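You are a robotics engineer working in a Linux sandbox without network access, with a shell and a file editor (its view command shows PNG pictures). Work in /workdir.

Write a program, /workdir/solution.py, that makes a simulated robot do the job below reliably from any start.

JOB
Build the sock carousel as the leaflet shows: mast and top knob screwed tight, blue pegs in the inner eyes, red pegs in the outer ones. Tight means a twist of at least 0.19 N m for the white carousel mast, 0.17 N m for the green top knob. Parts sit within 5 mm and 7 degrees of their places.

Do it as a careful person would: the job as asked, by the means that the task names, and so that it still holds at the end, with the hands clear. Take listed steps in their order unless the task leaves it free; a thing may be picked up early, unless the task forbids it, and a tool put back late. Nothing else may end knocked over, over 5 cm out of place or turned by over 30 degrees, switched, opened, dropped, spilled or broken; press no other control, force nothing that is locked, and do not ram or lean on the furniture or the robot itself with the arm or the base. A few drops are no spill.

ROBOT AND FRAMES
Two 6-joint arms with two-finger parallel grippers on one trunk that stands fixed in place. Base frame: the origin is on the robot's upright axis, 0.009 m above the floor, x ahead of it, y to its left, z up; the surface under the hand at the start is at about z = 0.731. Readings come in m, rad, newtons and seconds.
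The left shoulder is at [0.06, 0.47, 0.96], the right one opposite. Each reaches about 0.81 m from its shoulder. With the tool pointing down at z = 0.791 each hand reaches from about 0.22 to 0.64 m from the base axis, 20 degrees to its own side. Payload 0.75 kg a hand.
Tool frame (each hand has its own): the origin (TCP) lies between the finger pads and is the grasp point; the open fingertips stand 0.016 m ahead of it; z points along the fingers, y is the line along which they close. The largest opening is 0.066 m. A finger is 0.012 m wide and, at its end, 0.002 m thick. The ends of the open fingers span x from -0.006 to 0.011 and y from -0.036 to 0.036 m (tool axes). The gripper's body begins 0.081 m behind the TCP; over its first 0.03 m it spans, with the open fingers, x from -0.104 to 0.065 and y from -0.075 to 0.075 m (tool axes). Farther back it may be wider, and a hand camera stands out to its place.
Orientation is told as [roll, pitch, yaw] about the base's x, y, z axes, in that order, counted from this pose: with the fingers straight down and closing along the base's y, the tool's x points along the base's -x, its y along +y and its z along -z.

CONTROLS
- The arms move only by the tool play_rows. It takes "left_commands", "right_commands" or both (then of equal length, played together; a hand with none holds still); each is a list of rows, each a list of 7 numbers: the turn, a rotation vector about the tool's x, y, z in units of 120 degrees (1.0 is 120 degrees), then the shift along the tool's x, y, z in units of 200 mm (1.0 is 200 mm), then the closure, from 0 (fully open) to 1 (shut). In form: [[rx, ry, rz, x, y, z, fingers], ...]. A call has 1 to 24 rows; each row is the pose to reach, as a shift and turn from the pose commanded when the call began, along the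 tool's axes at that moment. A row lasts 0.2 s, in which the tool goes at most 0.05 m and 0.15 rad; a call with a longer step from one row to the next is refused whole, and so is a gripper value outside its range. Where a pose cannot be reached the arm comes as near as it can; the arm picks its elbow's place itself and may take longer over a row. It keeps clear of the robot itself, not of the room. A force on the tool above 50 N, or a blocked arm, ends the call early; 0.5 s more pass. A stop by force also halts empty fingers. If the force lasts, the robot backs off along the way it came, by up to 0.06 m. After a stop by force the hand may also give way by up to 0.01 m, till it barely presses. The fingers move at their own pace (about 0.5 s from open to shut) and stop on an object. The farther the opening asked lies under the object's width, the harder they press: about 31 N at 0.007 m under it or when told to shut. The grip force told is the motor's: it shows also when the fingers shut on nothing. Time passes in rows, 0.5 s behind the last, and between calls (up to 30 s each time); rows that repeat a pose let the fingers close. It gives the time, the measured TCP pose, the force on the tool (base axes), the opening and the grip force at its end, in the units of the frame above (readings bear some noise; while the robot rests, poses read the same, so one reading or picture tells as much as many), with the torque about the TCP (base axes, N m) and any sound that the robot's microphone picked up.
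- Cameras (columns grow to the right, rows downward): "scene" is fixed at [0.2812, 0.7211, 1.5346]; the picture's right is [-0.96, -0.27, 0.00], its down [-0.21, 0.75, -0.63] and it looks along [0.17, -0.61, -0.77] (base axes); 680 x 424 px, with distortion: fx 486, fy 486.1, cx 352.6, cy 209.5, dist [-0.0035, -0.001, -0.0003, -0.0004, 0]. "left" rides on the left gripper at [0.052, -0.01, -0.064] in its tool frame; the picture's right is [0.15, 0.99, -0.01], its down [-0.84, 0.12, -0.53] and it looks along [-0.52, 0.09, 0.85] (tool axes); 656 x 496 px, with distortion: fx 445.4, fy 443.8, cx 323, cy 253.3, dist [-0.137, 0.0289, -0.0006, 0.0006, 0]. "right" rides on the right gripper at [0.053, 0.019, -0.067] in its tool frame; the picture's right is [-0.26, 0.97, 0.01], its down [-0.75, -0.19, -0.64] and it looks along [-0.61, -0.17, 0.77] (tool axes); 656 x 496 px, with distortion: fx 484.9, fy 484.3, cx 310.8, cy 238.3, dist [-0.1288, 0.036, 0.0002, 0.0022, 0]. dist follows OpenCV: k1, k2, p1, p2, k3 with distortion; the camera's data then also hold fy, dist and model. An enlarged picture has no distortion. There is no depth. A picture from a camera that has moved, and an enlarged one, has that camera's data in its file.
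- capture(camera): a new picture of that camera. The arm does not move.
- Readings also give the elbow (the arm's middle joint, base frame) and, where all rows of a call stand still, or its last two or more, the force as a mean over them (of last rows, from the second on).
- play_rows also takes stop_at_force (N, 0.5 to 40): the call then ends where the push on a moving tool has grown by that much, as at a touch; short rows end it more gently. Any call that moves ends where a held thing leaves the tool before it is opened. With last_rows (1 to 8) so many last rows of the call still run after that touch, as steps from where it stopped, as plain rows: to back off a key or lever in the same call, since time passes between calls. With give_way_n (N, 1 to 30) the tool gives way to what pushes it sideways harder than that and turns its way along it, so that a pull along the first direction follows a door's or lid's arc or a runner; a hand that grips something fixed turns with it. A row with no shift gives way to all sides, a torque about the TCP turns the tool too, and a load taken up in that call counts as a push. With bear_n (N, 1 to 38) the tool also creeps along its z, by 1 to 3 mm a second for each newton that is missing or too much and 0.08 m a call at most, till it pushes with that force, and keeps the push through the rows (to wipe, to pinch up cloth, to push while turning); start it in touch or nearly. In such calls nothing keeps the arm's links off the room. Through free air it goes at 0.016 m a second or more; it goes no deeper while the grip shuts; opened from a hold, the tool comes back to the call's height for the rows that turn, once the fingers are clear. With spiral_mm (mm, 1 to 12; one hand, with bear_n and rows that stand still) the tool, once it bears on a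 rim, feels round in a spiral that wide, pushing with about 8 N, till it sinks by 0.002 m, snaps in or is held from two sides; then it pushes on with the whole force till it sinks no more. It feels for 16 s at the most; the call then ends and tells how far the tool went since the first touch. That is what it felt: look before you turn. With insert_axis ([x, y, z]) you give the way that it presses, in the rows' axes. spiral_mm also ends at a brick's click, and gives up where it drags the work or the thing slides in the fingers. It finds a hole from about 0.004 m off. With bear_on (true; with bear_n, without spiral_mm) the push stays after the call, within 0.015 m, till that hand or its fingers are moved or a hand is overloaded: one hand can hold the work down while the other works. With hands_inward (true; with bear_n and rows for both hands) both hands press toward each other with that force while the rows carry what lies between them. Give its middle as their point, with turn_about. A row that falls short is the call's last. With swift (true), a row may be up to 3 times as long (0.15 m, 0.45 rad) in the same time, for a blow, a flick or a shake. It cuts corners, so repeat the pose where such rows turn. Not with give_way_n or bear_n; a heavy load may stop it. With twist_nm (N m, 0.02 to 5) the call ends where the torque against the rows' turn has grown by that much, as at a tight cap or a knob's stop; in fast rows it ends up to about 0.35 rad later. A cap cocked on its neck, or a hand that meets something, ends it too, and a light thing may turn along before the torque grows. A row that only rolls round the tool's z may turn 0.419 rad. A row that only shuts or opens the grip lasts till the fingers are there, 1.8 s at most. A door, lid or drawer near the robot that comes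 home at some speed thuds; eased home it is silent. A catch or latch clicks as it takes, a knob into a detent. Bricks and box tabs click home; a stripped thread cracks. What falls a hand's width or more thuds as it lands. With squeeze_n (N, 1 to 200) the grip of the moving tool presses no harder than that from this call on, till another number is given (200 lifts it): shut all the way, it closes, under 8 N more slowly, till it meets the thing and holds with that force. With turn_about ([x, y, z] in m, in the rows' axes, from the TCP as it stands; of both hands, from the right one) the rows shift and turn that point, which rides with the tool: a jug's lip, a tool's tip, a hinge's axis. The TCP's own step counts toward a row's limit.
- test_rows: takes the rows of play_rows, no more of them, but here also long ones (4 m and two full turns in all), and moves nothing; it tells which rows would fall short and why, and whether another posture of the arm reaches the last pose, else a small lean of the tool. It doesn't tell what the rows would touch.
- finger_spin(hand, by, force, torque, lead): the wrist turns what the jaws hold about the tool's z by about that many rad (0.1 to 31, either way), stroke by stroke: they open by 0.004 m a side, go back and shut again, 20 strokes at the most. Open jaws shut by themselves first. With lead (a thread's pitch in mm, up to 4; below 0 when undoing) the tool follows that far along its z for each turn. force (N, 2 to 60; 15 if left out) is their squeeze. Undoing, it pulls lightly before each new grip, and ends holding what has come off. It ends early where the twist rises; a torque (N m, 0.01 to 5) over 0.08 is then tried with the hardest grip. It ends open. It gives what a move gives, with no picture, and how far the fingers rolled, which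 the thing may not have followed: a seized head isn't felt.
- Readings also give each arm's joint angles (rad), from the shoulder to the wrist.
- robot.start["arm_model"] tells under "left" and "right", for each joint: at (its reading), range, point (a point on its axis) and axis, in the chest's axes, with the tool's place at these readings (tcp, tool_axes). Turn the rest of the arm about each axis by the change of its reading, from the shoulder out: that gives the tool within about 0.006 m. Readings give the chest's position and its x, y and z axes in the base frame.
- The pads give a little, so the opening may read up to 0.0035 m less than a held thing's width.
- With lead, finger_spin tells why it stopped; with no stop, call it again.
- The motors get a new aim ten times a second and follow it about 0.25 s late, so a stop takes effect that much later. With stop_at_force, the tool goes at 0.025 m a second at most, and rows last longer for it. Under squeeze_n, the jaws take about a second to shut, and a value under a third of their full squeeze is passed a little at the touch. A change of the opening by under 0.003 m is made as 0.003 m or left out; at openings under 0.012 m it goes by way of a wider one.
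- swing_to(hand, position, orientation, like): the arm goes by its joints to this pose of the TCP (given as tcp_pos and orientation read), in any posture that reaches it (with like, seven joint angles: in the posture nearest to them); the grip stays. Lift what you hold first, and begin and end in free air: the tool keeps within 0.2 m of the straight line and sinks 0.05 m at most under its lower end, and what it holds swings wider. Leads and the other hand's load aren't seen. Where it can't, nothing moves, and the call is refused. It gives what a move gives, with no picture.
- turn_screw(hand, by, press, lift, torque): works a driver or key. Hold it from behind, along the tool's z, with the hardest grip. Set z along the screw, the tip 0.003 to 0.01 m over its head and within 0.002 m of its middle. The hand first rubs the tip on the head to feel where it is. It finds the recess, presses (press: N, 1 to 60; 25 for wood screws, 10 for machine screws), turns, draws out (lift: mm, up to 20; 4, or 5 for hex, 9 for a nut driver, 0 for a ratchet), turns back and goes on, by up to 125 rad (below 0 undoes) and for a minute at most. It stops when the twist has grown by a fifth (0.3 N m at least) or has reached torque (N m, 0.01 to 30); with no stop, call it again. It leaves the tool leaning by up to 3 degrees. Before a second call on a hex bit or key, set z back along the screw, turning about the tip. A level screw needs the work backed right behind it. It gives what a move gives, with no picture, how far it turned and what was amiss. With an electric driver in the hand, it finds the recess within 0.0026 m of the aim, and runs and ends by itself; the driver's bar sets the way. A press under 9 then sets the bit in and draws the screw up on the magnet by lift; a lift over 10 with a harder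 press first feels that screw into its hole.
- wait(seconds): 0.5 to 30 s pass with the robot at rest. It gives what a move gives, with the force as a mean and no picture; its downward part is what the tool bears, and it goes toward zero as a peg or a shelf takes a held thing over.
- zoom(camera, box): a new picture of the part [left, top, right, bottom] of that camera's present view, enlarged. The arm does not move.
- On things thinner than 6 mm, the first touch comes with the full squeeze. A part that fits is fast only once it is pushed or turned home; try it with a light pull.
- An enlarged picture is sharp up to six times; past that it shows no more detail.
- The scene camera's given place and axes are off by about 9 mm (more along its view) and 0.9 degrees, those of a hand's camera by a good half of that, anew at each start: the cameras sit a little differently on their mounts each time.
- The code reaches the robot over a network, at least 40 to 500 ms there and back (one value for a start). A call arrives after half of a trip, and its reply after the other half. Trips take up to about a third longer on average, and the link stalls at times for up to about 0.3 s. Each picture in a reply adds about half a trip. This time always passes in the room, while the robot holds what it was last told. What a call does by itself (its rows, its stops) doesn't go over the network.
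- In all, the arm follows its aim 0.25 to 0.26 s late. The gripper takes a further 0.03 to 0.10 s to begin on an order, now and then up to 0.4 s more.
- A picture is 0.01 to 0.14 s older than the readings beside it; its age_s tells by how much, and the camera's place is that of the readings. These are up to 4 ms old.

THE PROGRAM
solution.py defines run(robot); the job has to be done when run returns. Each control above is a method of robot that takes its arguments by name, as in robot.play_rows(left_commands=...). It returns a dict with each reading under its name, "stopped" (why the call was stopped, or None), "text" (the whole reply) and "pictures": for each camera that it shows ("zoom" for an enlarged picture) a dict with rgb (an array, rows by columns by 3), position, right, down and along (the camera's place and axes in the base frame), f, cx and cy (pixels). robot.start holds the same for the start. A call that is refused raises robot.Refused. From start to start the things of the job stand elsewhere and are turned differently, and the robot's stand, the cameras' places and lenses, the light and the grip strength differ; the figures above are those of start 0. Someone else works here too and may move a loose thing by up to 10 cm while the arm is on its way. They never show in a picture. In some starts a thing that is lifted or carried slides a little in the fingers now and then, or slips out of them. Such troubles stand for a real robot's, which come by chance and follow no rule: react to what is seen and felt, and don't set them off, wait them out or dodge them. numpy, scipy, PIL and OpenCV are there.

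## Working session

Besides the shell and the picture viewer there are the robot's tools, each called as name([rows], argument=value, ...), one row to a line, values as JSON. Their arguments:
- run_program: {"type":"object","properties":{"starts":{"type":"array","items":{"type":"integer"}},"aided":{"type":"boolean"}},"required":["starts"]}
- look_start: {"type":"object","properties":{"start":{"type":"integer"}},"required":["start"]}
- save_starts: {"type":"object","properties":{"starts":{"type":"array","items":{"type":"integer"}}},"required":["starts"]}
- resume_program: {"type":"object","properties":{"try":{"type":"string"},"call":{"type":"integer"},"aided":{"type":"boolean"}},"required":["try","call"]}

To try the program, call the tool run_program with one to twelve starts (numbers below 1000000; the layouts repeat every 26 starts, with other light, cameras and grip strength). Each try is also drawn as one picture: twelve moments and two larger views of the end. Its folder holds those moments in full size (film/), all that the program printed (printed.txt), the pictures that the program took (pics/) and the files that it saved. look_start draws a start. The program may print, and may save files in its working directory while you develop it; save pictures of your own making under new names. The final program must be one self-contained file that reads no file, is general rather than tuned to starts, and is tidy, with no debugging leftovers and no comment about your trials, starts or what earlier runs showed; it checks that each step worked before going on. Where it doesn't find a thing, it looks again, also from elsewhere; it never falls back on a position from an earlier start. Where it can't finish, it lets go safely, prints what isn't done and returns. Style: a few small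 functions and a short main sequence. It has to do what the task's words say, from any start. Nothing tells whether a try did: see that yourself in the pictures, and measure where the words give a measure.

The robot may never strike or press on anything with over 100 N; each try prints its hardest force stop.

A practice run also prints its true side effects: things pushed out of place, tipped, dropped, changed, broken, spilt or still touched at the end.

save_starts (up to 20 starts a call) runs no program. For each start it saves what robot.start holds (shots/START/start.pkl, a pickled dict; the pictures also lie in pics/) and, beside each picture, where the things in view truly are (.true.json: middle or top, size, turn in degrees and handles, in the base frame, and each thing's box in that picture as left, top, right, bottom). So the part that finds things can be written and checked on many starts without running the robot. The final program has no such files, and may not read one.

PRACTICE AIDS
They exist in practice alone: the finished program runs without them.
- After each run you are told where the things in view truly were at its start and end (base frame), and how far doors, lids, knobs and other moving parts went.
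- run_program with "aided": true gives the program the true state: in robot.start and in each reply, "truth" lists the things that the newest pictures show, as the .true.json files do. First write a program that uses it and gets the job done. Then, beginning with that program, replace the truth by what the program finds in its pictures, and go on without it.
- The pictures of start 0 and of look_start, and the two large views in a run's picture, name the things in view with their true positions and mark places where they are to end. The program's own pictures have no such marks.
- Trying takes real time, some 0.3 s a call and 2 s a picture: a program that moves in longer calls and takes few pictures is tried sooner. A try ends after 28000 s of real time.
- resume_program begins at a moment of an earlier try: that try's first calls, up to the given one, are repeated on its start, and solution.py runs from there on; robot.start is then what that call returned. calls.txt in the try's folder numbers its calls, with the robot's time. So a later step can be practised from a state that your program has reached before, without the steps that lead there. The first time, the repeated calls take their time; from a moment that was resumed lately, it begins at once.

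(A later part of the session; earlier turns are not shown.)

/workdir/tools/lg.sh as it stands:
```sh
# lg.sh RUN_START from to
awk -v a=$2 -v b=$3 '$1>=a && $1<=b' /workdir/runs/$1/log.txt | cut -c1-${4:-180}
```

View /workdir/view/a.png

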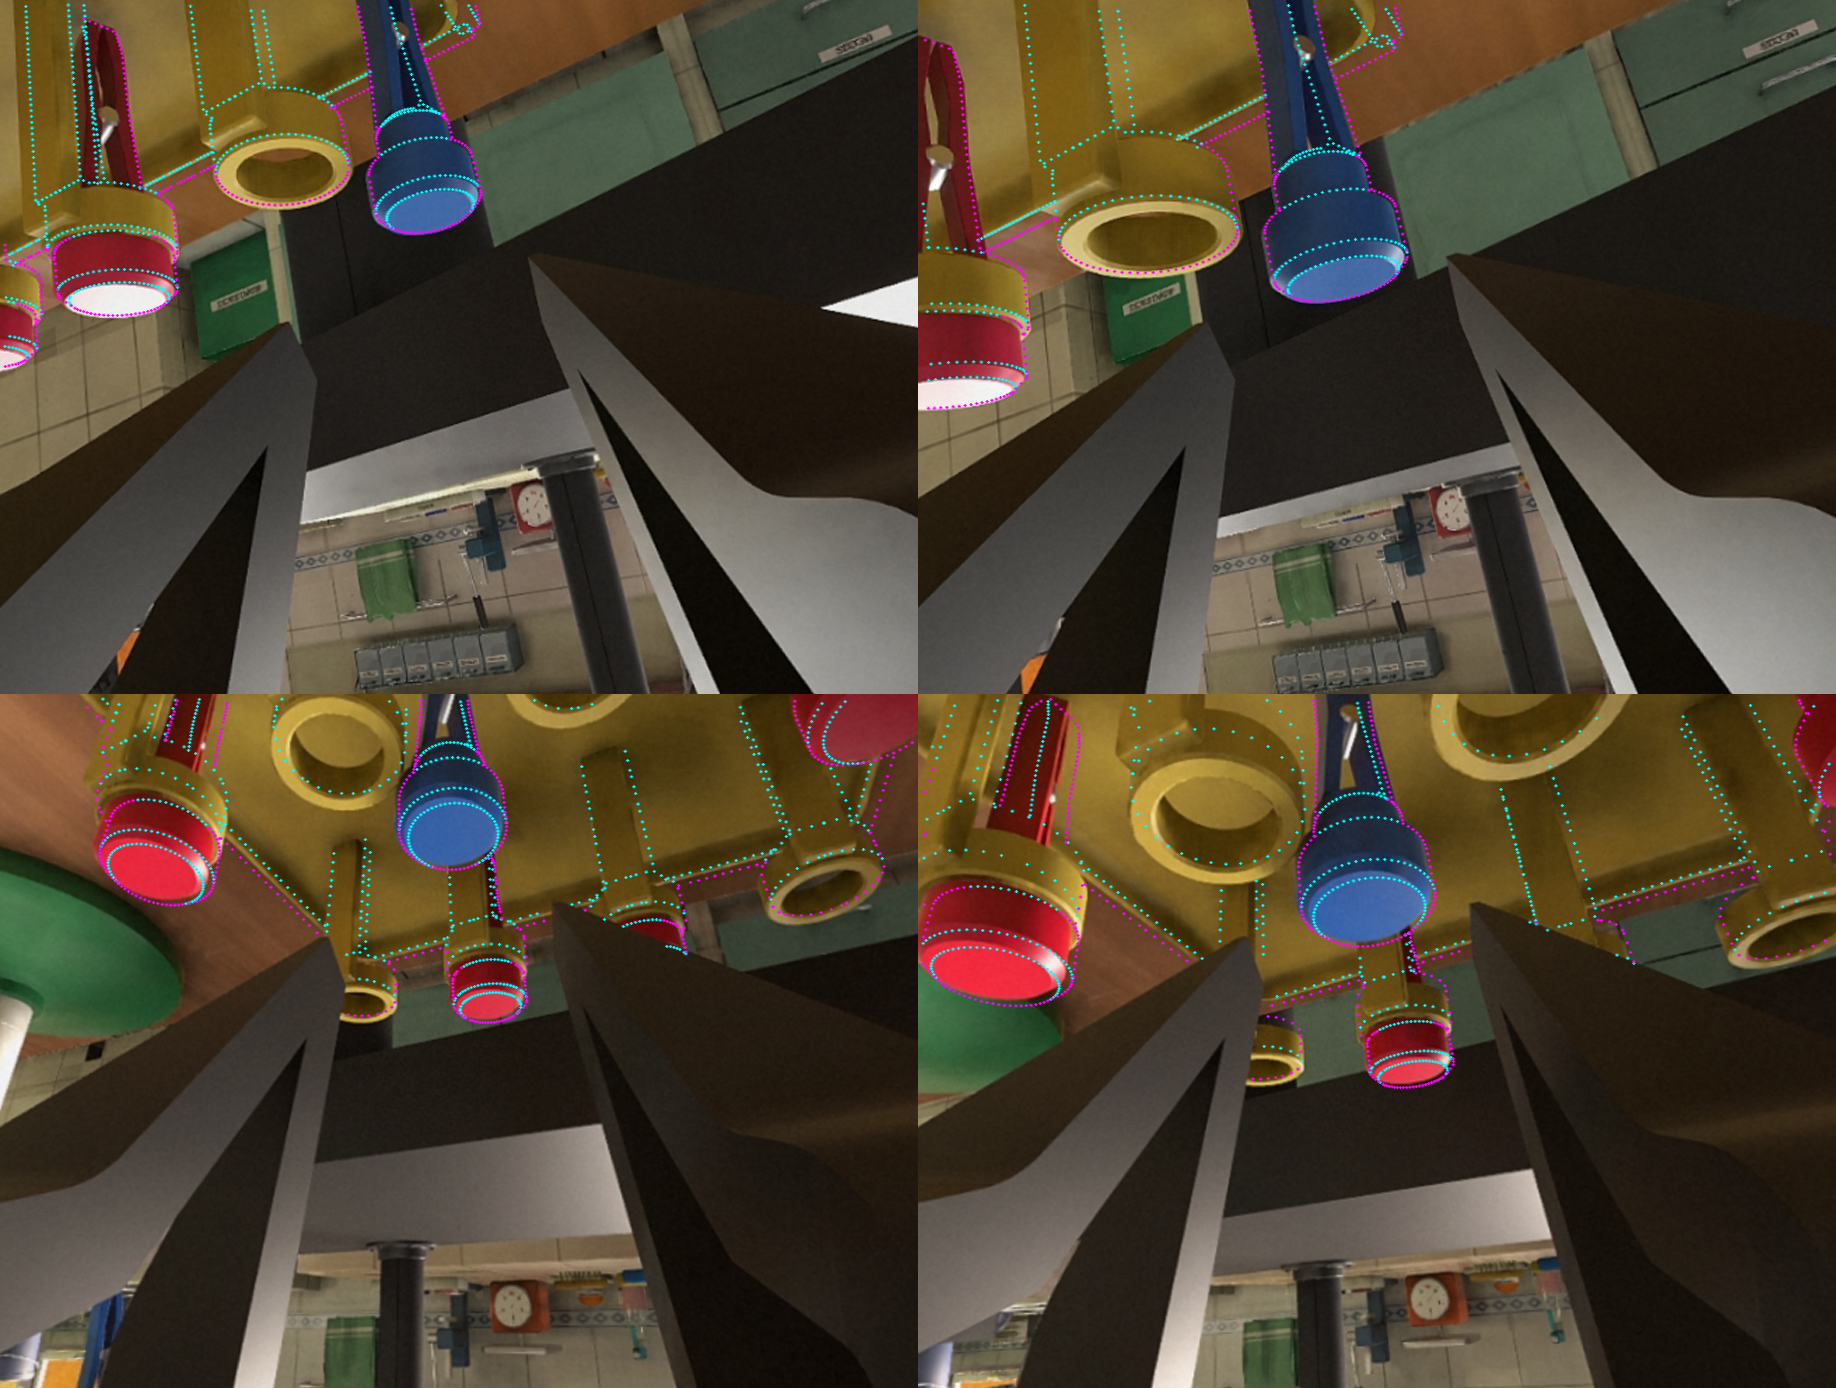

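```bash
cd /workdir; cat tools/pushes.py | head -20; for s in 30 29 27; do echo == $s; awk '/blue pegs/{f=1} f' runs/042_start$s/log.txt | grep "is_in_seat ->\| push \|approach PEG.*at ([0-9. -]* 9[0-9.]*)" | sed 's/ q\[.*//; s/is_in_seat -> //' | awk '/push/{printf "%s push %s .. %s %s %s %s %s %s\n",$1,$4,$(NF-5),$(NF-4),$(NF-3),$(NF-2),$(NF-1),$NF; next} /approach/{printf "%s tilt %s | ", $5,$NF; next} {printf "%s %s %s %s | ",$4,$5,$6,$8; if ($6+0<6) print ""}'; done
```

```text
import sys,glob,re
for f in sorted(sum([glob.glob('/workdir/runs/%s_*/log.txt'%r) for r in sys.argv[1:]],[])):
    o=[];col='';pend=None
    for l in open(f):
        if 'CKPT' in l: col=l.split('CKPT')[1].split()[0][0]
        if ' push ' in l:
            s=re.findall(r'(\d+)/(-?\d+):(-?[\d.]+)',l); pend='%s[%sN/%s %s'%(col,s[-2][0],s[-2][1],l[l.rindex('('):].strip().replace('.0',''))
        if 'is_in_seat' in l and pend:
            m=re.search(r'rel\(\S+ \S+ (\S+)\) tilt (\S+)',l); o.append(pend+' z%s t%s]'%m.groups()); pend=None
    if o: print(f.split('/')[-2],*o,sep='\n   ' if 0 else ' ')
== 30
rel(-0.4 -0.1 16.0) 1.5 | right tilt 10 | 738 push 3/6:10.5 .. 24/30:-2.8 27/31:-3.2 0/4:0.2 (-4.4 0.3 -3.4)
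rel(0.2 0.2 1.0) 0.4 | 
rel(-0.4 0.3 16.2) 1.9 | left tilt 19 | 818 push 3/-5:27.6 .. 24/18:2.6 27/23:1.7 0/1:1.9 (0.5 10.5 2.1)
rel(0.2 0.1 0.0) 0.6 | 
rel(-0.5 0.5 15.5) 1.4 | left tilt 10 | 900 push 3/7:14.7 .. 24/33:-2.5 27/34:-2.6 0/7:0.3 (1.2 4.0 -2.6)
rel(-0.1 0.2 1.4) 0.4 | 
rel(-0.9 -0.1 15.9) 1.8 | left tilt 9 | 987 push 3/6:15.8 .. 24/30:-3.9 27/35:-4.1 0/3:-0.9 (-4.9 1.2 -4.1)
rel(-0.3 0.1 1.3) 1.7 | 
rel(-0.1 0.3 7.2) 1.4 | right tilt 10 | 1058 push 3/4:9.0 .. 24/35:-10.5 27/37:-10.7 0/3:-3.0 (-5.2 -2.4 -11.3)
rel(0.5 0.4 1.3) 4.9 | 
rel(-0.1 0.2 4.8) 3.3 | 
left tilt 27 | 1152 push 3/-5:21.6 .. 27/28:-4.5 27/29:-5.1 0/2:0.0 (2.0 16.0 -4.8)
rel(0.2 -0.0 0.8) 0.8 | 
rel(0.1 -0.0 12.7) 0.4 | right tilt 11 | 1247 push 3/6:16.2 .. 24/36:-9.2 27/39:-9.4 0/5:-2.2 (-3.3 -2.0 -10.0)
rel(0.3 0.2 1.3) 4.3 | 
rel(-0.3 0.6 4.0) 2.6 | 
right tilt 10 | 1333 push 3/3:6.1 .. 24/33:-9.9 27/35:-9.7 0/4:-3.5 (-1.9 -3.9 -10.5)
rel(-0.0 0.2 1.2) 5.9 | 
== 29
rel(-0.5 0.2 15.9) 1.6 | left tilt 10 | 999 push 3/0:13.7 .. 24/30:-3.1 27/32:-3.1 0/0:-0.0 (-1.2 3.2 -3.0)
rel(-0.3 0.3 0.9) 1.0 | 
rel(-0.6 0.1 12.3) 3.6 | left tilt 27 | 1078 push 3/-7:23.0 .. 24/24:-0.6 27/27:-1.1 0/-4:2.0 (-1.9 7.1 -0.1)
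rel(-0.4 0.2 3.1) 9.3 | 
left tilt 26 | 1108 push 3/-8:14.1 .. 30/22:-0.1 33/18:-0.6 0/-4:2.3 (-1.5 4.5 0.1)
rel(0.3 0.0 0.9) 4.6 | 
rel(0.2 0.4 8.1) 0.7 | left tilt 12 | 1190 push 3/4:5.5 .. 24/27:-2.4 27/35:-3.5 0/8:0.0 (-0.3 1.7 -3.8)
rel(0.4 0.2 0.9) 0.2 | 
rel(-0.4 -0.3 7.6) 3.9 | right tilt 17 | 1271 push 3/5:2.9 .. 24/32:-4.3 27/34:-4.4 0/1:-0.4 (-7.2 0.1 -4.4)
rel(-0.1 0.0 1.7) 2.5 | 
rel(0.2 0.2 13.5) 0.2 | right tilt 11 | 1326 push 3/4:15.7 .. 24/34:-8.4 27/37:-9.0 0/4:-2.8 (-8.2 1.9 -8.9)
rel(0.4 0.5 1.5) 2.5 | 
rel(0.3 0.0 7.3) 3.5 | left tilt 28 | 1404 push 3/-5:24.4 .. 24/26:-2.0 27/37:-3.1 0/1:3.0 (-1.5 12.5 -2.8)
rel(0.1 0.2 2.0) 3.5 | 
rel(-0.2 0.6 5.6) 4.2 | 
right tilt 7 | 1483 push 3/4:4.4 .. 27/36:-10.5 27/38:-10.5 0/5:-3.7 (-5.0 -0.8 -10.9)
rel(0.3 0.2 1.8) 2.8 | 
rel(-0.4 0.1 14.9) 0.4 | right tilt 11 | 1559 push 3/4:15.9 .. 24/33:-9.8 27/34:-10.2 0/4:-3.6 (-6.8 -1.0 -10.6)
rel(0.5 0.3 2.0) 4.3 | 
== 27
rel(-0.5 0.3 8.6) 2.0 | right tilt 9 | 773 push 3/8:12.0 .. 24/29:-4.0 27/42:0.4 0/2:1.0 (-3.2 1.1 0.4)
rel(0.4 -0.0 2.2) 4.4 | 
rel(0.3 0.5 8.5) 2.3 | right tilt 15 | 829 push 3/0:14.3 .. 24/34:-0.6 27/37:-0.6 0/2:-0.0 (-3.7 -5.4 -0.3)
rel(0.2 0.5 0.9) 0.5 | 
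rel(0.1 0.0 6.1) 0.0 | right tilt 10 | 883 push 3/7:8.4 .. 24/36:1.2 27/30:1.3 0/3:1.8 (-0.0 -5.7 1.6)
rel(-0.1 0.0 1.6) 1.0 | 
rel(0.0 0.2 5.9) 3.2 | 
left tilt 12 | 953 push 3/10:5.2 .. 24/24:1.6 27/33:1.6 0/-0:2.1 (-6.2 0.5 1.7)
rel(-0.1 0.3 1.7) 1.8 | 
rel(-0.4 0.2 14.4) 0.6 | 1013 push 3/3:21.1 .. 24/30:-8.0 27/15:4.1 0/6:4.5 (-1.1 0.8 4.2)
rel(-0.2 0.2 1.0) 1.6 | 
rel(-0.7 0.1 14.9) 1.0 | right tilt 18 | 1086 push 3/-7:29.7 .. 24/36:4.0 27/24:4.8 0/5:5.9 (-5.2 -8.8 5.2)
rel(0.2 -0.2 1.3) 1.8 | 
rel(-0.0 -0.3 12.5) 1.5 | left tilt 10 | 1173 push 3/6:15.9 .. 24/25:3.5 27/28:3.4 0/2:6.0 (-2.7 6.8 2.6)
rel(0.3 -0.1 0.7) 1.1 | 
rel(-0.4 -0.4 13.3) 0.5 | 1252 push 3/2:19.0 .. 24/29:-11.9 27/15:2.9 0/10:3.4 (-1.8 0.9 3.0)
rel(-0.1 -0.0 1.7) 1.2 | 
```

```bash
cd /workdir; grep " push " runs/042_start27/log.txt | cut -c1-260; grep -h -A1 "passed its limit at [56]" runs/041_start9/log.txt runs/03[6-9]*/log.txt runs/040*/log.txt| grep " push " | cut -c1-260; grep " push " runs/042_start30/log.txt | cut -c1-260 | sed -n '1p;5p;7p'
```

```text
 773 1319.5   push 3/8:12.0 3/12:11.8 6/14:11.6 9/17:11.6 12/20:11.4 15/17:6.8 15/23:6.0 18/23:5.0 21/22:2.6 21/25:1.7 24/28:-0.8 24/29:-3.0 24/29:-4.0 27/42:0.4 0/2:1.0 (-3.2 1.1 0.4)
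 829 1390.9   push 3/0:14.3 6/7:13.3 9/7:12.4 12/12:9.9 12/13:6.0 12/14:1.8 12/16:0.2 12/19:0.2 15/21:-0.1 18/22:-1.8 18/26:-2.0 21/26:-4.3 21/36:-0.6 24/34:-0.6 27/37:-0.6 0/2:-0.0 (-3.7 -5.4 -0.3)
 883 1462.6   push 3/7:8.4 3/11:6.5 3/11:5.2 6/11:3.3 6/12:1.2 6/12:1.1 9/13:0.1 12/16:-1.0 15/24:-1.5 18/25:-1.8 21/24:-2.8 24/36:1.2 27/30:1.3 0/3:1.8 (-0.0 -5.7 1.6)
 953 1570.7   push 3/10:5.2 3/13:4.7 6/14:2.4 6/14:1.9 9/15:0.6 12/20:-0.2 15/19:-0.4 18/27:-1.2 21/27:-3.0 21/34:1.4 24/24:1.6 27/33:1.6 0/-0:2.1 (-6.2 0.5 1.7)
1013 1655.9   push 3/3:21.1 3/8:16.9 3/10:15.7 6/11:15.1 9/12:12.2 9/12:8.8 9/11:6.5 9/13:4.4 9/13:2.3 9/13:0.0 9/16:-1.2 12/18:-2.0 15/21:-3.3 18/24:-4.1 21/27:-5.6 24/28:-7.4 24/30:-8.0 27/15:4.1 0/6:4.5 (-1.1 0.8 4.2)
1086 1774.4   push 3/-7:29.7 6/-3:29.2 9/2:28.5 12/0:22.6 12/8:19.1 12/10:15.7 12/10:11.9 12/9:7.0 12/12:1.6 12/11:-0.2 12/17:-0.8 15/12:-1.5 18/23:-2.3 21/21:-3.7 24/28:-6.3 24/36:4.0 27/24:4.8 0/5:5.9 (-5.2 -8.8 5.2)
1173 1910.6   push 3/6:15.9 3/10:11.1 3/10:7.6 3/11:6.2 6/11:3.3 6/12:2.0 9/10:-0.8 9/14:-1.0 12/18:-2.2 15/20:-2.8 18/22:-4.1 21/27:-6.5 21/27:-8.0 21/40:3.1 24/25:3.5 27/28:3.4 0/2:6.0 (-2.7 6.8 2.6)
1252 2054.5   push 3/2:19.0 3/8:15.5 3/10:13.9 3/11:13.2 6/13:12.2 9/13:10.4 9/14:8.9 12/14:3.9 12/15:0.9 12/17:-1.8 12/18:-3.2 15/18:-4.6 18/23:-5.1 21/27:-6.8 21/28:-7.3 24/26:-10.8 24/29:-11.9 27/15:2.9 0/10:3.4 (-1.8 0.9 3.0)
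1085 1872.1   push 3/2:12.1 3/6:6.6 3/7:3.4 3/10:1.7 3/8:1.4 6/10:-0.6 6/13:-0.8 9/14:-2.3 12/16:-3.7 15/21:-5.6 15/22:-5.8 18/21:-8.2 18/25:-8.8 21/27:-10.6 21/29:-11.4 24/30:-13.0 24/40:1.7 0/8:5.3 (5.5 -5.9 0.6)
 603 2562.6   push 3/0:17.8 3/5:18.3 6/5:13.2 6/9:11.3 6/10:11.3 9/11:9.1 9/13:8.3 12/13:5.3 12/17:5.0 15/21:3.4 15/24:2.1 18/27:-1.9 18/28:-5.1 18/28:-5.7 21/32:-7.3 21/34:-8.6 24/34:-10.3 24/45:-7.2 27/37:-6.8 30/4:0.2 0/0:2.8 (-7.1 11.4 0.4)
1028 1771.1   push 3/-2:14.4 6/-8:14.8 9/3:13.1 9/5:11.8 12/8:9.4 12/8:6.7 12/10:4.4 12/14:3.6 15/11:2.7 18/17:2.8 21/17:2.8 24/19:3.0 27/19:3.2 30/26:3.2 33/3:3.9 0/-5:5.8 (-1.4 4.6 4.6)
1055 1800.8   push 3/-5:13.8 6/-4:13.3 9/7:11.8 9/7:10.5 12/4:8.7 12/11:7.6 15/14:5.7 15/17:5.5 18/16:5.5 21/20:5.6 24/23:5.5 27/20:5.4 30/28:5.2 33/0:5.8 0/-2:8.3 (-3.4 4.8 6.8)
1239 2131.5   push 3/6:14.6 3/8:8.9 3/9:5.5 3/9:3.8 3/9:3.9 6/9:0.7 6/11:-0.2 9/16:-1.8 9/17:-2.2 12/17:-3.4 15/23:-4.8 18/24:-5.5 21/28:-8.0 21/28:-8.0 24/27:-8.6 27/5:-0.7 0/-0:1.0 (-5.0 -2.7 -0.6)
 738 1304.4   push 3/6:10.5 3/7:6.3 3/7:3.6 3/11:2.6 6/11:2.2 9/10:1.9 12/14:1.5 15/18:1.4 18/20:1.0 21/24:0.7 24/25:-2.4 24/30:-2.8 27/31:-3.2 0/4:0.2 (-4.4 0.3 -3.4)
1058 1859.8   push 3/4:9.0 3/6:5.1 3/8:3.4 3/9:2.6 6/9:0.6 6/10:-0.5 9/10:-2.7 9/13:-3.5 12/13:-5.2 12/17:-5.6 15/19:-6.2 18/21:-7.4 21/23:-10.3 21/27:-11.7 24/35:-10.5 27/37:-10.7 0/3:-3.0 (-5.2 -2.4 -11.3)
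1247 2237.7   push 3/6:16.2 3/6:13.1 3/8:11.4 3/9:10.8 6/10:8.2 6/11:6.4 6/10:5.7 9/10:2.9 9/14:2.8 12/15:2.1 15/23:1.8 18/22:1.2 21/19:-9.0 21/35:-9.2 24/36:-9.2 27/39:-9.4 0/5:-2.2 (-3.3 -2.0 -10.0)
```

```bash
cd /workdir; sh tools/lg.sh 042_start29 79 200 170 | grep -v "stock\|bearings\|best_st"; echo; sh tools/lg.sh 042_start55 125 186 170 | grep -v "stock\|bearings\|best_st\|FOOT"
```

```text
  79  131.1 advance CKPT white mast real 351
  79  131.1  drag_foot 
  79  131.1   approach FOOT right cost 0.2 at (463.8 -17.8 779.5) tilt 18 q[ 0.82  0.91  1.09  0.09  0.83 -0.28]
  83  171.3    fit FOOT 0.98 (-0.3 0.1 1.1) <0.0 0.0 -0.3> err(-3.3 -0.4 2.8)
  83  171.3    fit FOOT 0.99 (0.2 -0.1 -0.0) <0.1 0.2 -0.0> err(-3.1 -0.5 2.8)
  85  173.3    fit FOOT 0.93 (-0.2 0.2 -0.1) <0.0 0.0 -0.0> err(-3.5 -0.2 2.7)
  85  173.3    fit FOOT 0.97 (0.2 -0.2 -0.1) <0.2 0.2 0.0> err(-3.2 -0.4 2.6)
  88  176.7   approach -> F[-11.5 -11.3   3.4] T[-0.16  0.17  0.04] gap 45.1
  89  178.2   shut_on -> w 33.0 F[ -9.4 -10.3   4. ] T[ 0.15 -0.17 -0.07] gap 32.3
  94  184.9   NOTE play_rows stopped in row 3 (right hand): the arm was blocked; the commanded pose is now the measured one
 106  198.9   fit FOOT 0.94 (-0.5 -3.5 1.3) <0.0 0.0 -0.1> err(-3.8 -0.6 4.0)
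 106  198.9   fit FOOT 0.98 (0.4 -0.2 -0.1) <0.2 0.3 -0.0> err(-3.3 -0.8 3.9)
 106  198.9  inspect MAST(522.9 -385.4 744.9)
 122  229.2  inspect -> (523.1 -385.0 745.3)[-0.95 -0.32  0.04]err(-3.3 -1.0 -1.9)
 122  229.2  approach MAST right cost 2.4 at (452.3 -410.4 753.6) tilt 45 q[-0.07  0.54  2.36  2.27  0.61  0.65]
 127  248.5   fit MAST 0.98 (0.2 -0.3 0.6) <0.2 -0.4 -0.0> err(-3.1 -1.2 -1.6)
 129  250.5   fit MAST 0.97 (-0.0 0.2 -0.4) <1.3 1.0 0.1> err(-3.1 -1.1 -1.6)
 137  258.2   settle 1.2 3.0 2.5 2.4 2.3 2.3 2.3 (-1.7 -1.4 -0.7)
 137  258.2  approach -> F[-4.4 -0.3  6.1] T[-0.07  0.08  0.09] gap 47.0
 138  259.8  shut_on -> w 35.1 F[ 0.3 -0.9  3.6] T[-0.14  0.19  0.1 ] gap 34.2
 140  262.2  fit MAST 0.36 (1.7 -4.2 -7.5) <-2.2 5.8 -2.7> err(6.6 -7.0 14.5)
 140  262.2  FAILED in advance a part is not where it was
 140  262.2 free_hands 
 178  328.3 advance CKPT white mast real 565
 178  328.3  put_on 
 183  343.7   line_up right cost 0.3 at (367.5 61.8 917.4) tilt 45 q[ 0.86  0.69  1.21  0.82  0.9  -1.36] nudge(0.0 0.0 0.0)
 184  343.7    fit MAST 0.26 (-2.2 0.3 -0.7) <0.8 0.7 -0.0> err(3.2 -25.2 -7.3)
 184  343.7    FAILED in line_up a part is not where it was
 184  343.7 free_hands 
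 184  343.7  put_down 
 194  362.4   lower -> left -4.3 off(-2.6 -0.3 -4.3) <-0.1 0.4 0.2> F[1.3 2.3 3.5] T[-0.2   0.21 -0.19] gap 33.9

 127  296.3   fit MAST 0.92 (-0.2 0.5 -0.4) <-0.0 -0.3 -0.1> err(-3.5 -1.3 -2.1)
 129  299.1   fit MAST 0.88 (0.0 0.0 0.1) <-0.2 -0.1 -0.1> err(-3.5 -1.3 -2.1)
 133  304.7   settle 1.8 3.3 2.8 3.2 3.4 0.7 (-0.7 -0.2 -0.2)
 136  308.7  approach -> F[-3.6 -0.6 -1.7] T[-0.03 -0.07  0.1 ] gap 47.0
 137  310.6  shut_on -> w 35.1 F[-4.6  0.7 -0.4] T[ 0.09 -0.1  -0.1 ] gap 34.0
 139  313.3  fit MAST 0.82 (-0.3 0.6 -0.6) <-0.3 0.6 -0.2> err(-3.7 -1.5 -2.1)
 139  313.3  put_on 
 142  325.8   line_up right cost 0.2 at (362.8 63.6 918.8) tilt 45 q[ 1.2   0.61  1.35 -0.77  0.69  1.16] nudge(0.0 0.0 0.0)
 143  325.8    fit MAST 0.83 (-0.0 0.1 0.1) <0.0 0.1 0.0> err(-1.2 -2.1 1.4)
 143  325.8    watch_load 
 148  335.6     fit MAST 0.83 (0.0 0.0 0.0) <0.0 -0.0 0.0> err(-1.5 -2.9 1.3)
 148  335.6     fit MAST/2p 1.00 (-0.5 2.0 -2.4) <-0.6 -0.1 -0.1> err(-2.0 -0.6 -1.1)
 155  346.6    settle 1.8 4.2 2.8 3.3 4.2 3.9 4.0 4.0 (-2.1 -1.5 -3.1)
 156  346.6    fit MAST 0.86 (0.1 0.7 -0.0) <0.6 0.0 0.0> err(-1.0 -2.6 1.4)
 156  346.6    watch_load 
 161  353.6     fit MAST 0.84 (0.0 0.0 0.0) <0.0 0.0 0.0> err(-1.7 -2.8 1.5)
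 161  353.6     fit MAST/2p 0.93 (-0.6 2.1 -3.0) <-0.2 -0.0 0.2> err(-2.3 -0.5 -1.5)
 169  365.2    settle 1.8 5.3 5.1 4.6 4.8 4.8 4.8 4.7 4.7 (-2.1 -1.4 -4.0)
 170  365.2    fit MAST 0.83 (0.0 0.3 -0.0) <0.2 -0.0 0.0> err(-1.5 -2.2 1.0)
 170  365.2    watch_load 
 175  372.1     fit MAST 0.83 (0.1 0.0 0.0) <0.0 -0.0 0.0> err(-1.6 -2.0 1.0)
 175  372.1     fit MAST/2p 0.88 (-0.6 2.2 -2.7) <-0.3 0.0 -0.0> err(-2.2 0.4 -1.7)
 184  385.4    settle 1.8 4.3 5.2 4.9 4.9 4.9 4.9 4.9 4.9 4.8 (-1.7 -1.8 -4.1)
 184  385.4    FAILED in line_up the part would not line up with its seat
 184  385.4 free_hands 
```

```bash
cd /workdir && wc -l src/*.py && cat src/10_geometry.py src/20_picture.py src/30_shapes.py src/32_parts.py src/33_job.py
```

```text
  130 src/10_geometry.py
   68 src/20_picture.py
  132 src/30_shapes.py
   44 src/32_parts.py
   45 src/33_job.py
   97 src/35_fit.py
   93 src/40_calibrate.py
  169 src/45_find.py
  137 src/50_hand.py
  147 src/55_bench.py
  168 src/60_stock.py
  178 src/65_plan.py
  310 src/70_act.py
   73 src/90_main.py
 1791 total
"""Builds the sock carousel: mast, collar, hub, four arms, knob, blue pegs, red pegs.

The arms first calibrate themselves from their own pictures. Every part is then found by its
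colour, measured by fitting its shape to close pictures, and checked once it has been put on.
"""
import contextlib
import copy
import itertools
from collections import namedtuple

import cv2
import numpy as np
from scipy import ndimage, sparse
from scipy.optimize import least_squares
from scipy.sparse.csgraph import connected_components
from scipy.spatial.distance import cdist
from scipy.spatial.transform import Rotation

# ---------------------------------------------------------------- geometry

MM = 0.001
DEG = np.pi / 180
X, Y, Z = np.eye(3)
DOWN = np.diag([-1.0, 1.0, -1.0])
inv, norm = np.linalg.inv, np.linalg.norm
random = np.random.default_rng(0)


class Failed(Exception):
    """A step did not work."""


def unit(v):
    return v / np.maximum(norm(v, axis=-1, keepdims=True), 1e-12)


def rot(vectors):
    vectors = np.array(vectors, float)
    return Rotation.from_rotvec(vectors.reshape(-1, 3)).as_matrix().reshape(vectors.shape + (3,))


def rotvec(poses):
    return Rotation.from_matrix(poses[..., :3, :3]).as_rotvec()


def frame(axes=np.eye(3), origin=(0, 0, 0)):
    pose = np.zeros(np.broadcast_shapes(np.shape(axes)[:-2], np.shape(origin)[:-1]) + (4, 4))
    pose[..., :3, :3], pose[..., :3, 3], pose[..., 3, 3] = axes, origin, 1
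    return pose


def shift(vectors):
    return frame(origin=vectors)


def turn(axis, angles):
    return frame(rot(np.multiply.outer(angles, axis)))


def about(point, motion):
    return shift(point) @ motion @ shift(-point)


def apply(poses, points):
    if np.ndim(points) == 1:
        return poses[..., :3, :3] @ points + poses[..., :3, 3]
    return points @ poses[..., :3, :3].swapaxes(-1, -2) + poses[..., None, :3, 3]


def heading(vectors):
    return np.arctan2(vectors[..., 1], vectors[..., 0])


def wrap(angle, period=2 * np.pi):
    return (angle + period / 2) % period - period / 2


def angle_between(a, b):
    return np.arctan2(norm(np.cross(a, b), axis=-1), np.sum(a * b, -1))


def blend(a, b, shares):
    step = inv(a) @ b
    return a @ shift(np.multiply.outer(shares, step[:3, 3])) @ turn(rotvec(step), shares)


def combinations(*choices):
    return [grid.ravel() for grid in np.meshgrid(*choices, indexing="ij")]


# ---------------------------------------------------------------- the arms' kinematics

SHOULDER = {"left": np.array([0.06, 0.47, 0.96]), "right": np.array([0.06, -0.47, 0.96])}
MIRROR = {"left": np.array([-1, 1, 1, -1, 1, -1]), "right": np.ones(6)}
JOINT_AXES = np.array([Z, Y, Y, Z, Y, Z])
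LINKS = np.array([0 * Z, [0.05955, 0, 0.3], 0.3 * Z, 0 * Z, 0 * Z, 0.1998 * Z])
JOINT_MIN = np.array([-1.6, -1.2, 0.42, -2.8, 0.2, -2.9])
JOINT_MAX = np.array([1.6, 1.18, 2.95, 2.8, 2.13, 2.9])


def chain(side, q):
    """The frames at the far ends of an arm's six links."""
    frames = [shift(SHOULDER[side])]
    for axis, link, angles in zip(JOINT_AXES, LINKS, np.moveaxis(q, -1, 0)):
        frames.append(frames[-1] @ turn(axis, angles) @ shift(link))
    return frames[1:]


def forward(side, q):
    return chain(side, q)[-1]


def inverse(side, poses):
    """Elbow-up joint angles; for a pose out of reach the elbow comes out straight."""
    wrist = apply(poses, -LINKS[5]) - SHOULDER[side]
    out, up, span, upper = norm(wrist[..., :2], axis=-1), wrist[..., 2], norm(wrist, axis=-1), norm(LINKS[1])
    cosine = (upper ** 2 + span ** 2 - LINKS[2, 2] ** 2) / (2 * upper * span)
    lean = np.arctan2(out, up) - np.arccos(np.clip(cosine, -1, 1))
    fore = np.arctan2(out - upper * np.sin(lean), up - upper * np.cos(lean))
    hand = (turn(Y, -fore) @ turn(Z, -heading(wrist)) @ poses)[..., :3, :3]
    lean = lean - np.arctan2(LINKS[1, 0], LINKS[1, 2])
    return np.stack([heading(wrist), lean, fore - lean, heading(hand[..., 2]), angle_between(hand[..., 2], Z),
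                     np.arctan2(hand[..., 2, 1], -hand[..., 2, 0])], -1)


def joint_room(q):
    """How far the joints are from their nearest limit."""
    return np.minimum(q - JOINT_MIN, JOINT_MAX - q).min(-1)


# ---------------------------------------------------------------- pictures

def ramp(value, low, high):
    return np.clip((value - low) / (high - low), 0, 1)


def chroma(rgb):
    return np.diff(np.log(rgb.astype(np.float32) + 8), axis=-1)


def sample(image, pixels):
    """The image's values at a 2-D array of pixel positions."""
    return cv2.remap(image, pixels.astype(np.float32), None, cv2.INTER_LINEAR, borderMode=cv2.BORDER_REPLICATE)


class Picture:
    """A hand camera's picture, free of distortion, with the readings it was taken at."""

    def __init__(self, hand, data):
        self.hand, self.joints, self.gap = hand, hand.motor_joints(), hand.gap
        self.lens = np.array([[data["f"], 0, data["cx"]], [0, data.get("fy", data["f"]), data["cy"]], [0, 0, 1]])
        self.rgb = np.ascontiguousarray(data["rgb"])
        if np.any(data.get("dist", 0)):
            self.rgb = cv2.undistort(self.rgb, self.lens, np.array(data["dist"], float))
        self.size = np.array(self.rgb.shape[1::-1])
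        self.place()

    def place(self):
        self.tool = forward(self.hand.side, self.joints + self.hand.offsets)
        self.camera = self.tool @ self.hand.mount
        self.covers = fingers(self.tool, self.gap - 1.5 * MM)

    def project(self, points):
        image = apply(inv(self.camera), points) @ self.lens.T
        return image[..., :2] / np.maximum(image[..., 2:], 1e-3)

    def shows(self, points, border=3):
        pixels = self.project(points)
        return np.all((pixels > border) & (pixels < self.size - 1 - border), axis=-1)

    def remoteness(self, point):
        """The point's distance, and more if it is out of view or behind the fingers."""
        eye = self.camera[:3, 3]
        return norm(point - eye) + ~self.shows(point) + 0.3 * any(body.blocks(point[None], eye) for body in self.covers)

    def unhidden(self):
        """1 where the hand's own fingers are not in the way."""
        mask = np.ones(self.rgb.shape[:2], np.uint8)
        for body in self.covers:
            edges = body.to_world(body.shape.edges[:, 0])
            pixels = self.project(np.r_[edges, edges - 15 * MM * body.axis])
            cv2.fillConvexPoly(mask, cv2.convexHull(pixels[abs(pixels).max(1) < 3e4].astype(np.int32)), 0)
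        return cv2.erode(mask, np.ones((9, 9))).astype(np.float32)

    def likeness(self, colour, rgb):
        """From 0 to 1: how much these pixel values look like that colour."""
        green, blue = np.moveaxis(chroma(rgb) - self.hand.colour_cast, -1, 0)
        if colour == "red":
            return ramp(0.4 * np.minimum(blue, 0) - green, 0.43, 0.7)
        if colour == "blue":
            return ramp(blue, 0.1, 0.3) * ramp(green, -0.05, 0.1)
        if colour == "green":
            return ramp(green, 0.05, 0.25) * ramp(-blue, -0.08, 0.04)
        if colour == "white":
            return ramp(np.hypot(green, 0.6 * blue), 0.22, 0.12) * ramp(rgb[..., 1] * 1.0, 70, 130)
        return ramp(rgb.max(-1) * 1.0, 120, 80) * ramp(np.hypot(green, 0.6 * blue), 0.3, 0.18)


# ---------------------------------------------------------------- shapes

class Loft:
    """A solid, or a hole, through rounded rectangles stacked along z.

    A section is (z, corner radius, half length, half width, centre x, centre y) in mm.
    """

    def __init__(self, *sections, hole=False, coloured=True):
        self.sections = np.array([np.pad(s, (0, 6 - len(s))) for s in sections], float) * MM
        self.hole, self.coloured = hole, coloured
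        z, radius, length, width, x, y = self.sections.T[:, :, None]
        steps = 2 if not radius.any() else 4 if length.any() else 17
        angle = (np.arange(4)[:, None] + np.linspace(0, 1, steps)).ravel() * np.pi / 2
        rings = np.stack([x + radius * np.cos(angle) + length * np.repeat([1, -1, -1, 1], steps),
                          y + radius * np.sin(angle) + width * np.repeat([1, 1, -1, -1], steps),
                          z + 0 * angle], -1)
        self.rings = rings[:, norm(rings - np.roll(rings, 1, 1), axis=2).max(0) > 1e-9]

    def distance(self, points):
        """About the distance from the surface, below 0 inside."""
        heights, z = self.sections[:, 0], points[..., 2]
        radius, length, width, x, y = (np.interp(z, heights, c) if np.ptp(c) else c[0] for c in self.sections.T[1:])
        dx, dy = abs(points[..., 0] - x) - length, abs(points[..., 1] - y) - width
        side = np.hypot(np.maximum(dx, 0), np.maximum(dy, 0)) + np.minimum(np.maximum(dx, dy), 0) - radius
        return np.maximum(side, np.maximum(heights[0] - z, z - heights[-1]) - self.hole * MM)

    def edges(self):
        """Rows of (point, tangent, one face's normal, the other face's normal) along the mesh's edges."""
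        rings, ahead = self.rings, np.roll(self.rings, -1, 1)
        normals = unit(np.cross(ahead[1:] - rings[:-1], rings[1:] - ahead[:-1])) * (-1 if self.hole else 1)
        cap = np.broadcast_to(Z, (1,) + rings.shape[1:])
        around = np.stack([rings, ahead - rings, np.r_[-cap, normals], np.r_[normals, cap]], 2)
        along = np.stack([rings[:-1], np.diff(rings, axis=0), np.roll(normals, 1, 1), normals], 2)
        edges = np.r_[around.reshape(-1, 4, 3), along.reshape(-1, 4, 3)]
        counts = np.ceil(norm(edges[:, 1], axis=1) / (1.5 * MM) - 1e-3).astype(int)
        edges = np.repeat(edges, counts, axis=0)
        edges[:, 0] += edges[:, 1] * np.concatenate([(np.arange(n) + 0.5) / n for n in counts if n])[:, None]
        edges[:, 1] = unit(edges[:, 1])
        return edges


class Shape:
    """Solids less holes, at their nominal size."""

    def __init__(self, *lofts):
        self.lofts = lofts
        edges = [loft.edges() for loft in lofts]
        owner = np.repeat(np.arange(len(lofts)), [len(e) for e in edges])
        edges = np.vstack(edges)
        outward = 0.2 * MM * unit(edges[:, 2] + edges[:, 3])
        exposed = (self.distance(edges[:, 0] + outward) > 0) & (self.distance(edges[:, 0] - outward) < 0)
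        self.edges = edges[exposed]
        self.coloured = np.array([loft.coloured for loft in lofts])[owner[exposed]]
        self.low, self.high = self.edges[:, 0].min(0), self.edges[:, 0].max(0)
        points = random.uniform(self.low - 9 * MM, self.high + 9 * MM, (6000, 3))
        depth = self.distance(points)
        coloured = np.min([loft.distance(points) for loft in lofts if loft.coloured], 0) < 0
        self.inside = points[(depth < -MM) & coloured][:100]
        self.around = points[(depth > 3 * MM) & (depth < 8 * MM)][:100]
        self.core = self.inside.mean(0)

    def distance(self, points):
        distance = np.min([loft.distance(points) for loft in self.lofts if not loft.hole], 0)
        return np.max([distance] + [-loft.distance(points) for loft in self.lofts if loft.hole], 0)

    def blocks(self, starts, steps):
        """Which of the segments from starts to starts + steps pass through the shape."""
        bounds = (np.array([self.low, self.high])[:, None] - starts) / (steps + 1e-12)
        enter, leave = np.maximum(bounds.min(0).max(1), 0), np.minimum(bounds.max(0).min(1), 1)
        blocked = enter < leave
        if blocked.any():
            shares = np.linspace(enter[blocked], leave[blocked], 48, axis=1)[..., None]
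            blocked[blocked] = (self.distance(starts[blocked, None] + shares * steps[blocked, None]) < -0.12 * MM).any(1)
        return blocked


class Body:
    """A shape of some colour and scale at a pose in the base frame."""

    def __init__(self, shape, colour, pose, scale=1.0):
        self.shape, self.colour, self.pose, self.scale = shape, colour, pose, scale
        self.share = 0.0

    def point(self, x=0.0, y=0.0, z=0.0):
        return self.to_world(np.array([x, y, z]) * MM)

    def to_world(self, points):
        return apply(self.pose, points * self.scale)

    def to_local(self, points):
        return apply(inv(self.pose), points) / self.scale

    def place(self, poses):
        """Poses given on the shape, in the base frame."""
        return self.pose @ frame(poses[..., :3, :3], poses[..., :3, 3] * self.scale)

    def at(self, pose):
        return Body(self.shape, self.colour, pose, self.scale)

    @property
    def core(self):
        return self.to_world(self.shape.core)

    @property
    def upright(self):
        return self.axis[2] > 0.95

    @property
    def axis(self):
        return self.pose[:3, 2]

    @property
    def yaw(self):
        return heading(self.pose[:3, 0])

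    def distance(self, points):
        return self.shape.distance(self.to_local(points)) * self.scale

    def overlaps(self, other):
        return np.mean(other.distance(self.to_world(self.shape.inside)) < 0) > 0.15

    def blocks(self, starts, ends):
        starts = self.to_local(starts)
        return self.shape.blocks(starts, self.to_local(ends) - starts)


def displace(bodies, motion):
    for body in bodies:
        body.pose = motion @ body.pose


def prism(bottom, top, *section, **kind):
    return Loft((bottom, *section), (top, *section), **kind)


SOCKET, INNER_EYE, OUTER_EYE = 19.6, 55.4, 108.4
FOOT = Shape(Loft((0, 75), (10, 75), (16, 67.9), (26.1, 16), (32, 16)),
             Loft((32, 4), (43, 4), (44, 3), coloured=False))
MAST = Shape(Loft((0, 12.2), (0.4, 12.6), (131, 12.6), (131, 17), (135, 17)),
             Loft((135, 6), (179, 6), (181, 4), (191, 4), (192, 3), coloured=False))
COLLAR = Shape(Loft((0, 15.4), (0.6, 16), (8.4, 16), (9, 15.4)),
               Loft((0, 7.6), (1.2, 6.4), (7.8, 6.4), (9, 7.6), hole=True))
HUB = Shape(Loft(*[(z, r, 27.1, 27.1) for z, r in ((0, 0), (0.6, 1.3), (1.9, 1.9), (26.1, 1.9), (27.4, 1.3), (28, 0))]),
            prism(0, 28, 6.4, hole=True),
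            *[prism(4, 28, 0, 6.25, 6.25, *(SOCKET * way[:2]), hole=True) for way in (X, Y, -X, -Y)])
ARM = Shape(Loft((-3, 0, 4.6, 4.6), (0, 0, 6, 6), (22, 0, 6, 6)),
            prism(22, 31, 0, 52, 5.95, 46.05),
            *[prism(22, 31, 13.5, 0, 0, x) for x in (INNER_EYE, OUTER_EYE)],
            *[Loft((22, 9.05, 0, 0, x), (29.7, 9.05, 0, 0, x), (31, 10.4, 0, 0, x), hole=True)
              for x in (INNER_EYE, OUTER_EYE)])
KNOB = Shape(Loft((0, 27), (2.4, 27), (3, 26.4), (3, 14.7), (19.6, 14.5), (22.7, 12)))
PEG = Shape(Loft((0, 0, 4.1, 2.9), (8, 0, 4.1, 4.7), (25.7, 0, 4.1, 4.7), (49, 0, 4.1, 6.95)),
            Loft((49, 6.5), (51, 8.45), (60.1, 8.45), (60.1, 11.8), (69, 11.8), (71, 9.8)))
TRAY = [prism(-4, 1, 10, 140, 94.5), *[prism(0, 11, 0, 150, 3, 0, y) for y in (-104.5, 104.5)],
        *[prism(0, 11, 0, 3, 104.5, x) for x in (-150, 150)]]
PEG_TRAY = Shape(*TRAY, prism(0, 34, 16, 0, 0, 100, -60),
                 *[loft for x in (-100, -10) for y in (-72, -24, 24, 72)
                   for loft in (prism(54, 64, 13, 0, 0, x, y), prism(0, 54, 0, 2, 7, x + 11, y))])
ARM_TRAY = Shape(*TRAY, *[prism(0, 20, r, 11 - r, 0, x, y) for x in (-120, -70, -20, 30) for r, y in ((11, 60), (2, -22))])
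LEAFLET = Shape(prism(-12, 12, 0, 260, 200))
TRUNK = Shape(prism(0, 850, 0, 160, 700), *[prism(0, 990, 70, 0, 0, 60, y) for y in (-470, 470)])
FINGERTIPS = np.array([3.5, 0, 16]) * MM


def finger(sign, gap=0.0):
    return Loft((-45, 0, 22.5, 11.1, -2, sign * (gap / 2 + 17.6)), (16, 0, 4.95, 0.75, 3.55, sign * (gap / 2 + 0.6)))


FINGERS = {sign: Shape(finger(sign)) for sign in (1, -1)}


def fingers(tool, gap):
    return [Body(shape, "black", tool @ shift(sign * gap / 2 * Y)) for sign, shape in FINGERS.items()]


# ---------------------------------------------------------------- the leaflet's steps, and ways to grip each part

Step = namedtuple("Step", "name shape colour base seats depth rise", defaults=[0])
Grip = namedtuple("Grip", "pose width cost")
QUARTERS, ALL_ROUND = turn(Z, np.arange(0, 360, 90) * DEG), turn(Z, np.arange(0, 360, 15) * DEG)
ROLLED = [turn(X, roll * DEG) @ way for roll in range(0, 360, 90) for way in QUARTERS[::2]]
SYMMETRY = {FOOT: ALL_ROUND, MAST: ALL_ROUND, COLLAR: np.r_[ALL_ROUND, ALL_ROUND @ about(4.5 * MM * Z, turn(X, np.pi))],
            HUB: QUARTERS, ARM: QUARTERS[:1], KNOB: ALL_ROUND, PEG: ALL_ROUND}


def offset(x, z):
    return shift(np.array([x, 0, z]) * MM)


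# A part slides in by the depth; by the rise it then still has to be screwed or pressed home.
STEPS = [Step("white mast", MAST, "white", FOOT, [offset(0, 32)], 6 * MM, rise=6 * MM),
         Step("black collar", COLLAR, "black", MAST, [offset(0, 135)], 57 * MM),
         Step("green hub", HUB, "green", MAST, [offset(0, 144)], 48 * MM),
         Step("white arms", ARM, "white", HUB, QUARTERS @ offset(SOCKET, 6) @ turn(Y, 1.5 * DEG), 25 * MM),
         Step("green knob", KNOB, "green", HUB, [offset(0, 39.5)], 2 * MM, rise=9 * MM),
         Step("blue pegs", PEG, "blue", ARM, [offset(INNER_EYE, -29.1)], 45 * MM, rise=15 * MM),
         Step("red pegs", PEG, "red", ARM, [offset(OUTER_EYE, -29.1)], 45 * MM, rise=15 * MM)]
COUNT = {MAST: 1, COLLAR: 1, HUB: 1, ARM: 4, KNOB: 1, PEG: 4}


def grips(x, z, width, pitches, turns=QUARTERS[:1], cost=0.0):
    """Grips across the part's y at that point. At a pitch above 0 the camera looks from lower down and sees more."""
    return [Grip(offset(x, z) @ turned @ turn(Y, -pitch * DEG) @ frame(DOWN), width * MM,
                 cost + abs(pitch - 10) / 60 + ramp(-pitch, 0, 30)) for pitch in pitches for turned in turns]


STEEP, FLAT, UNDER = [-45, -35, -25, -12, 0, 10, 18, 25, 31, 37, 45], [-105, -90, -75, -60, 60, 75, 90, 105], [*range(120, 250, 20)]
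GRIPS = {MAST: grips(0, 128, 34, STEEP) + grips(0, 100, 25.2, FLAT + [-125, -45, 45, 125]) + grips(0, 65, 25.2, FLAT, cost=1.5),
         COLLAR: grips(0, 7, 32, STEEP + FLAT),
         HUB: grips(0, 15, 58, STEEP + FLAT + UNDER),
         ARM: grips(2, 29, 12, STEEP + FLAT) + grips(2, 29, 12, STEEP + FLAT, QUARTERS[2:3], 2.5)
         + grips(0, 8, 12, UNDER, QUARTERS, 2) + grips(26, 26.5, 10.5, (-30, 0, 30), ROLLED, 4) + grips(82, 26.5, 10.5, (-30, 0, 30), ROLLED, 6),
         KNOB: grips(0, 12, 29, STEEP + FLAT) + grips(0, 1.5, 54, FLAT + UNDER, cost=2),
         PEG: grips(0, 66.5, 23.6, STEEP + FLAT) + grips(0, 55, 17, FLAT + UNDER, cost=1.5) + grips(0, 22, 9, FLAT + UNDER, cost=3)}
DRAG_GRIPS = grips(0, 33, 32, STEEP + [60])
SPIN_GRIPS = grips(26, 25, 12, (-15, 0, 15), QUARTERS[::2])
PRESS_GRIPS = grips(0, 67.5, 23.6, STEEP)
PAD = np.array([3.5, 0, 12]) * MM
```

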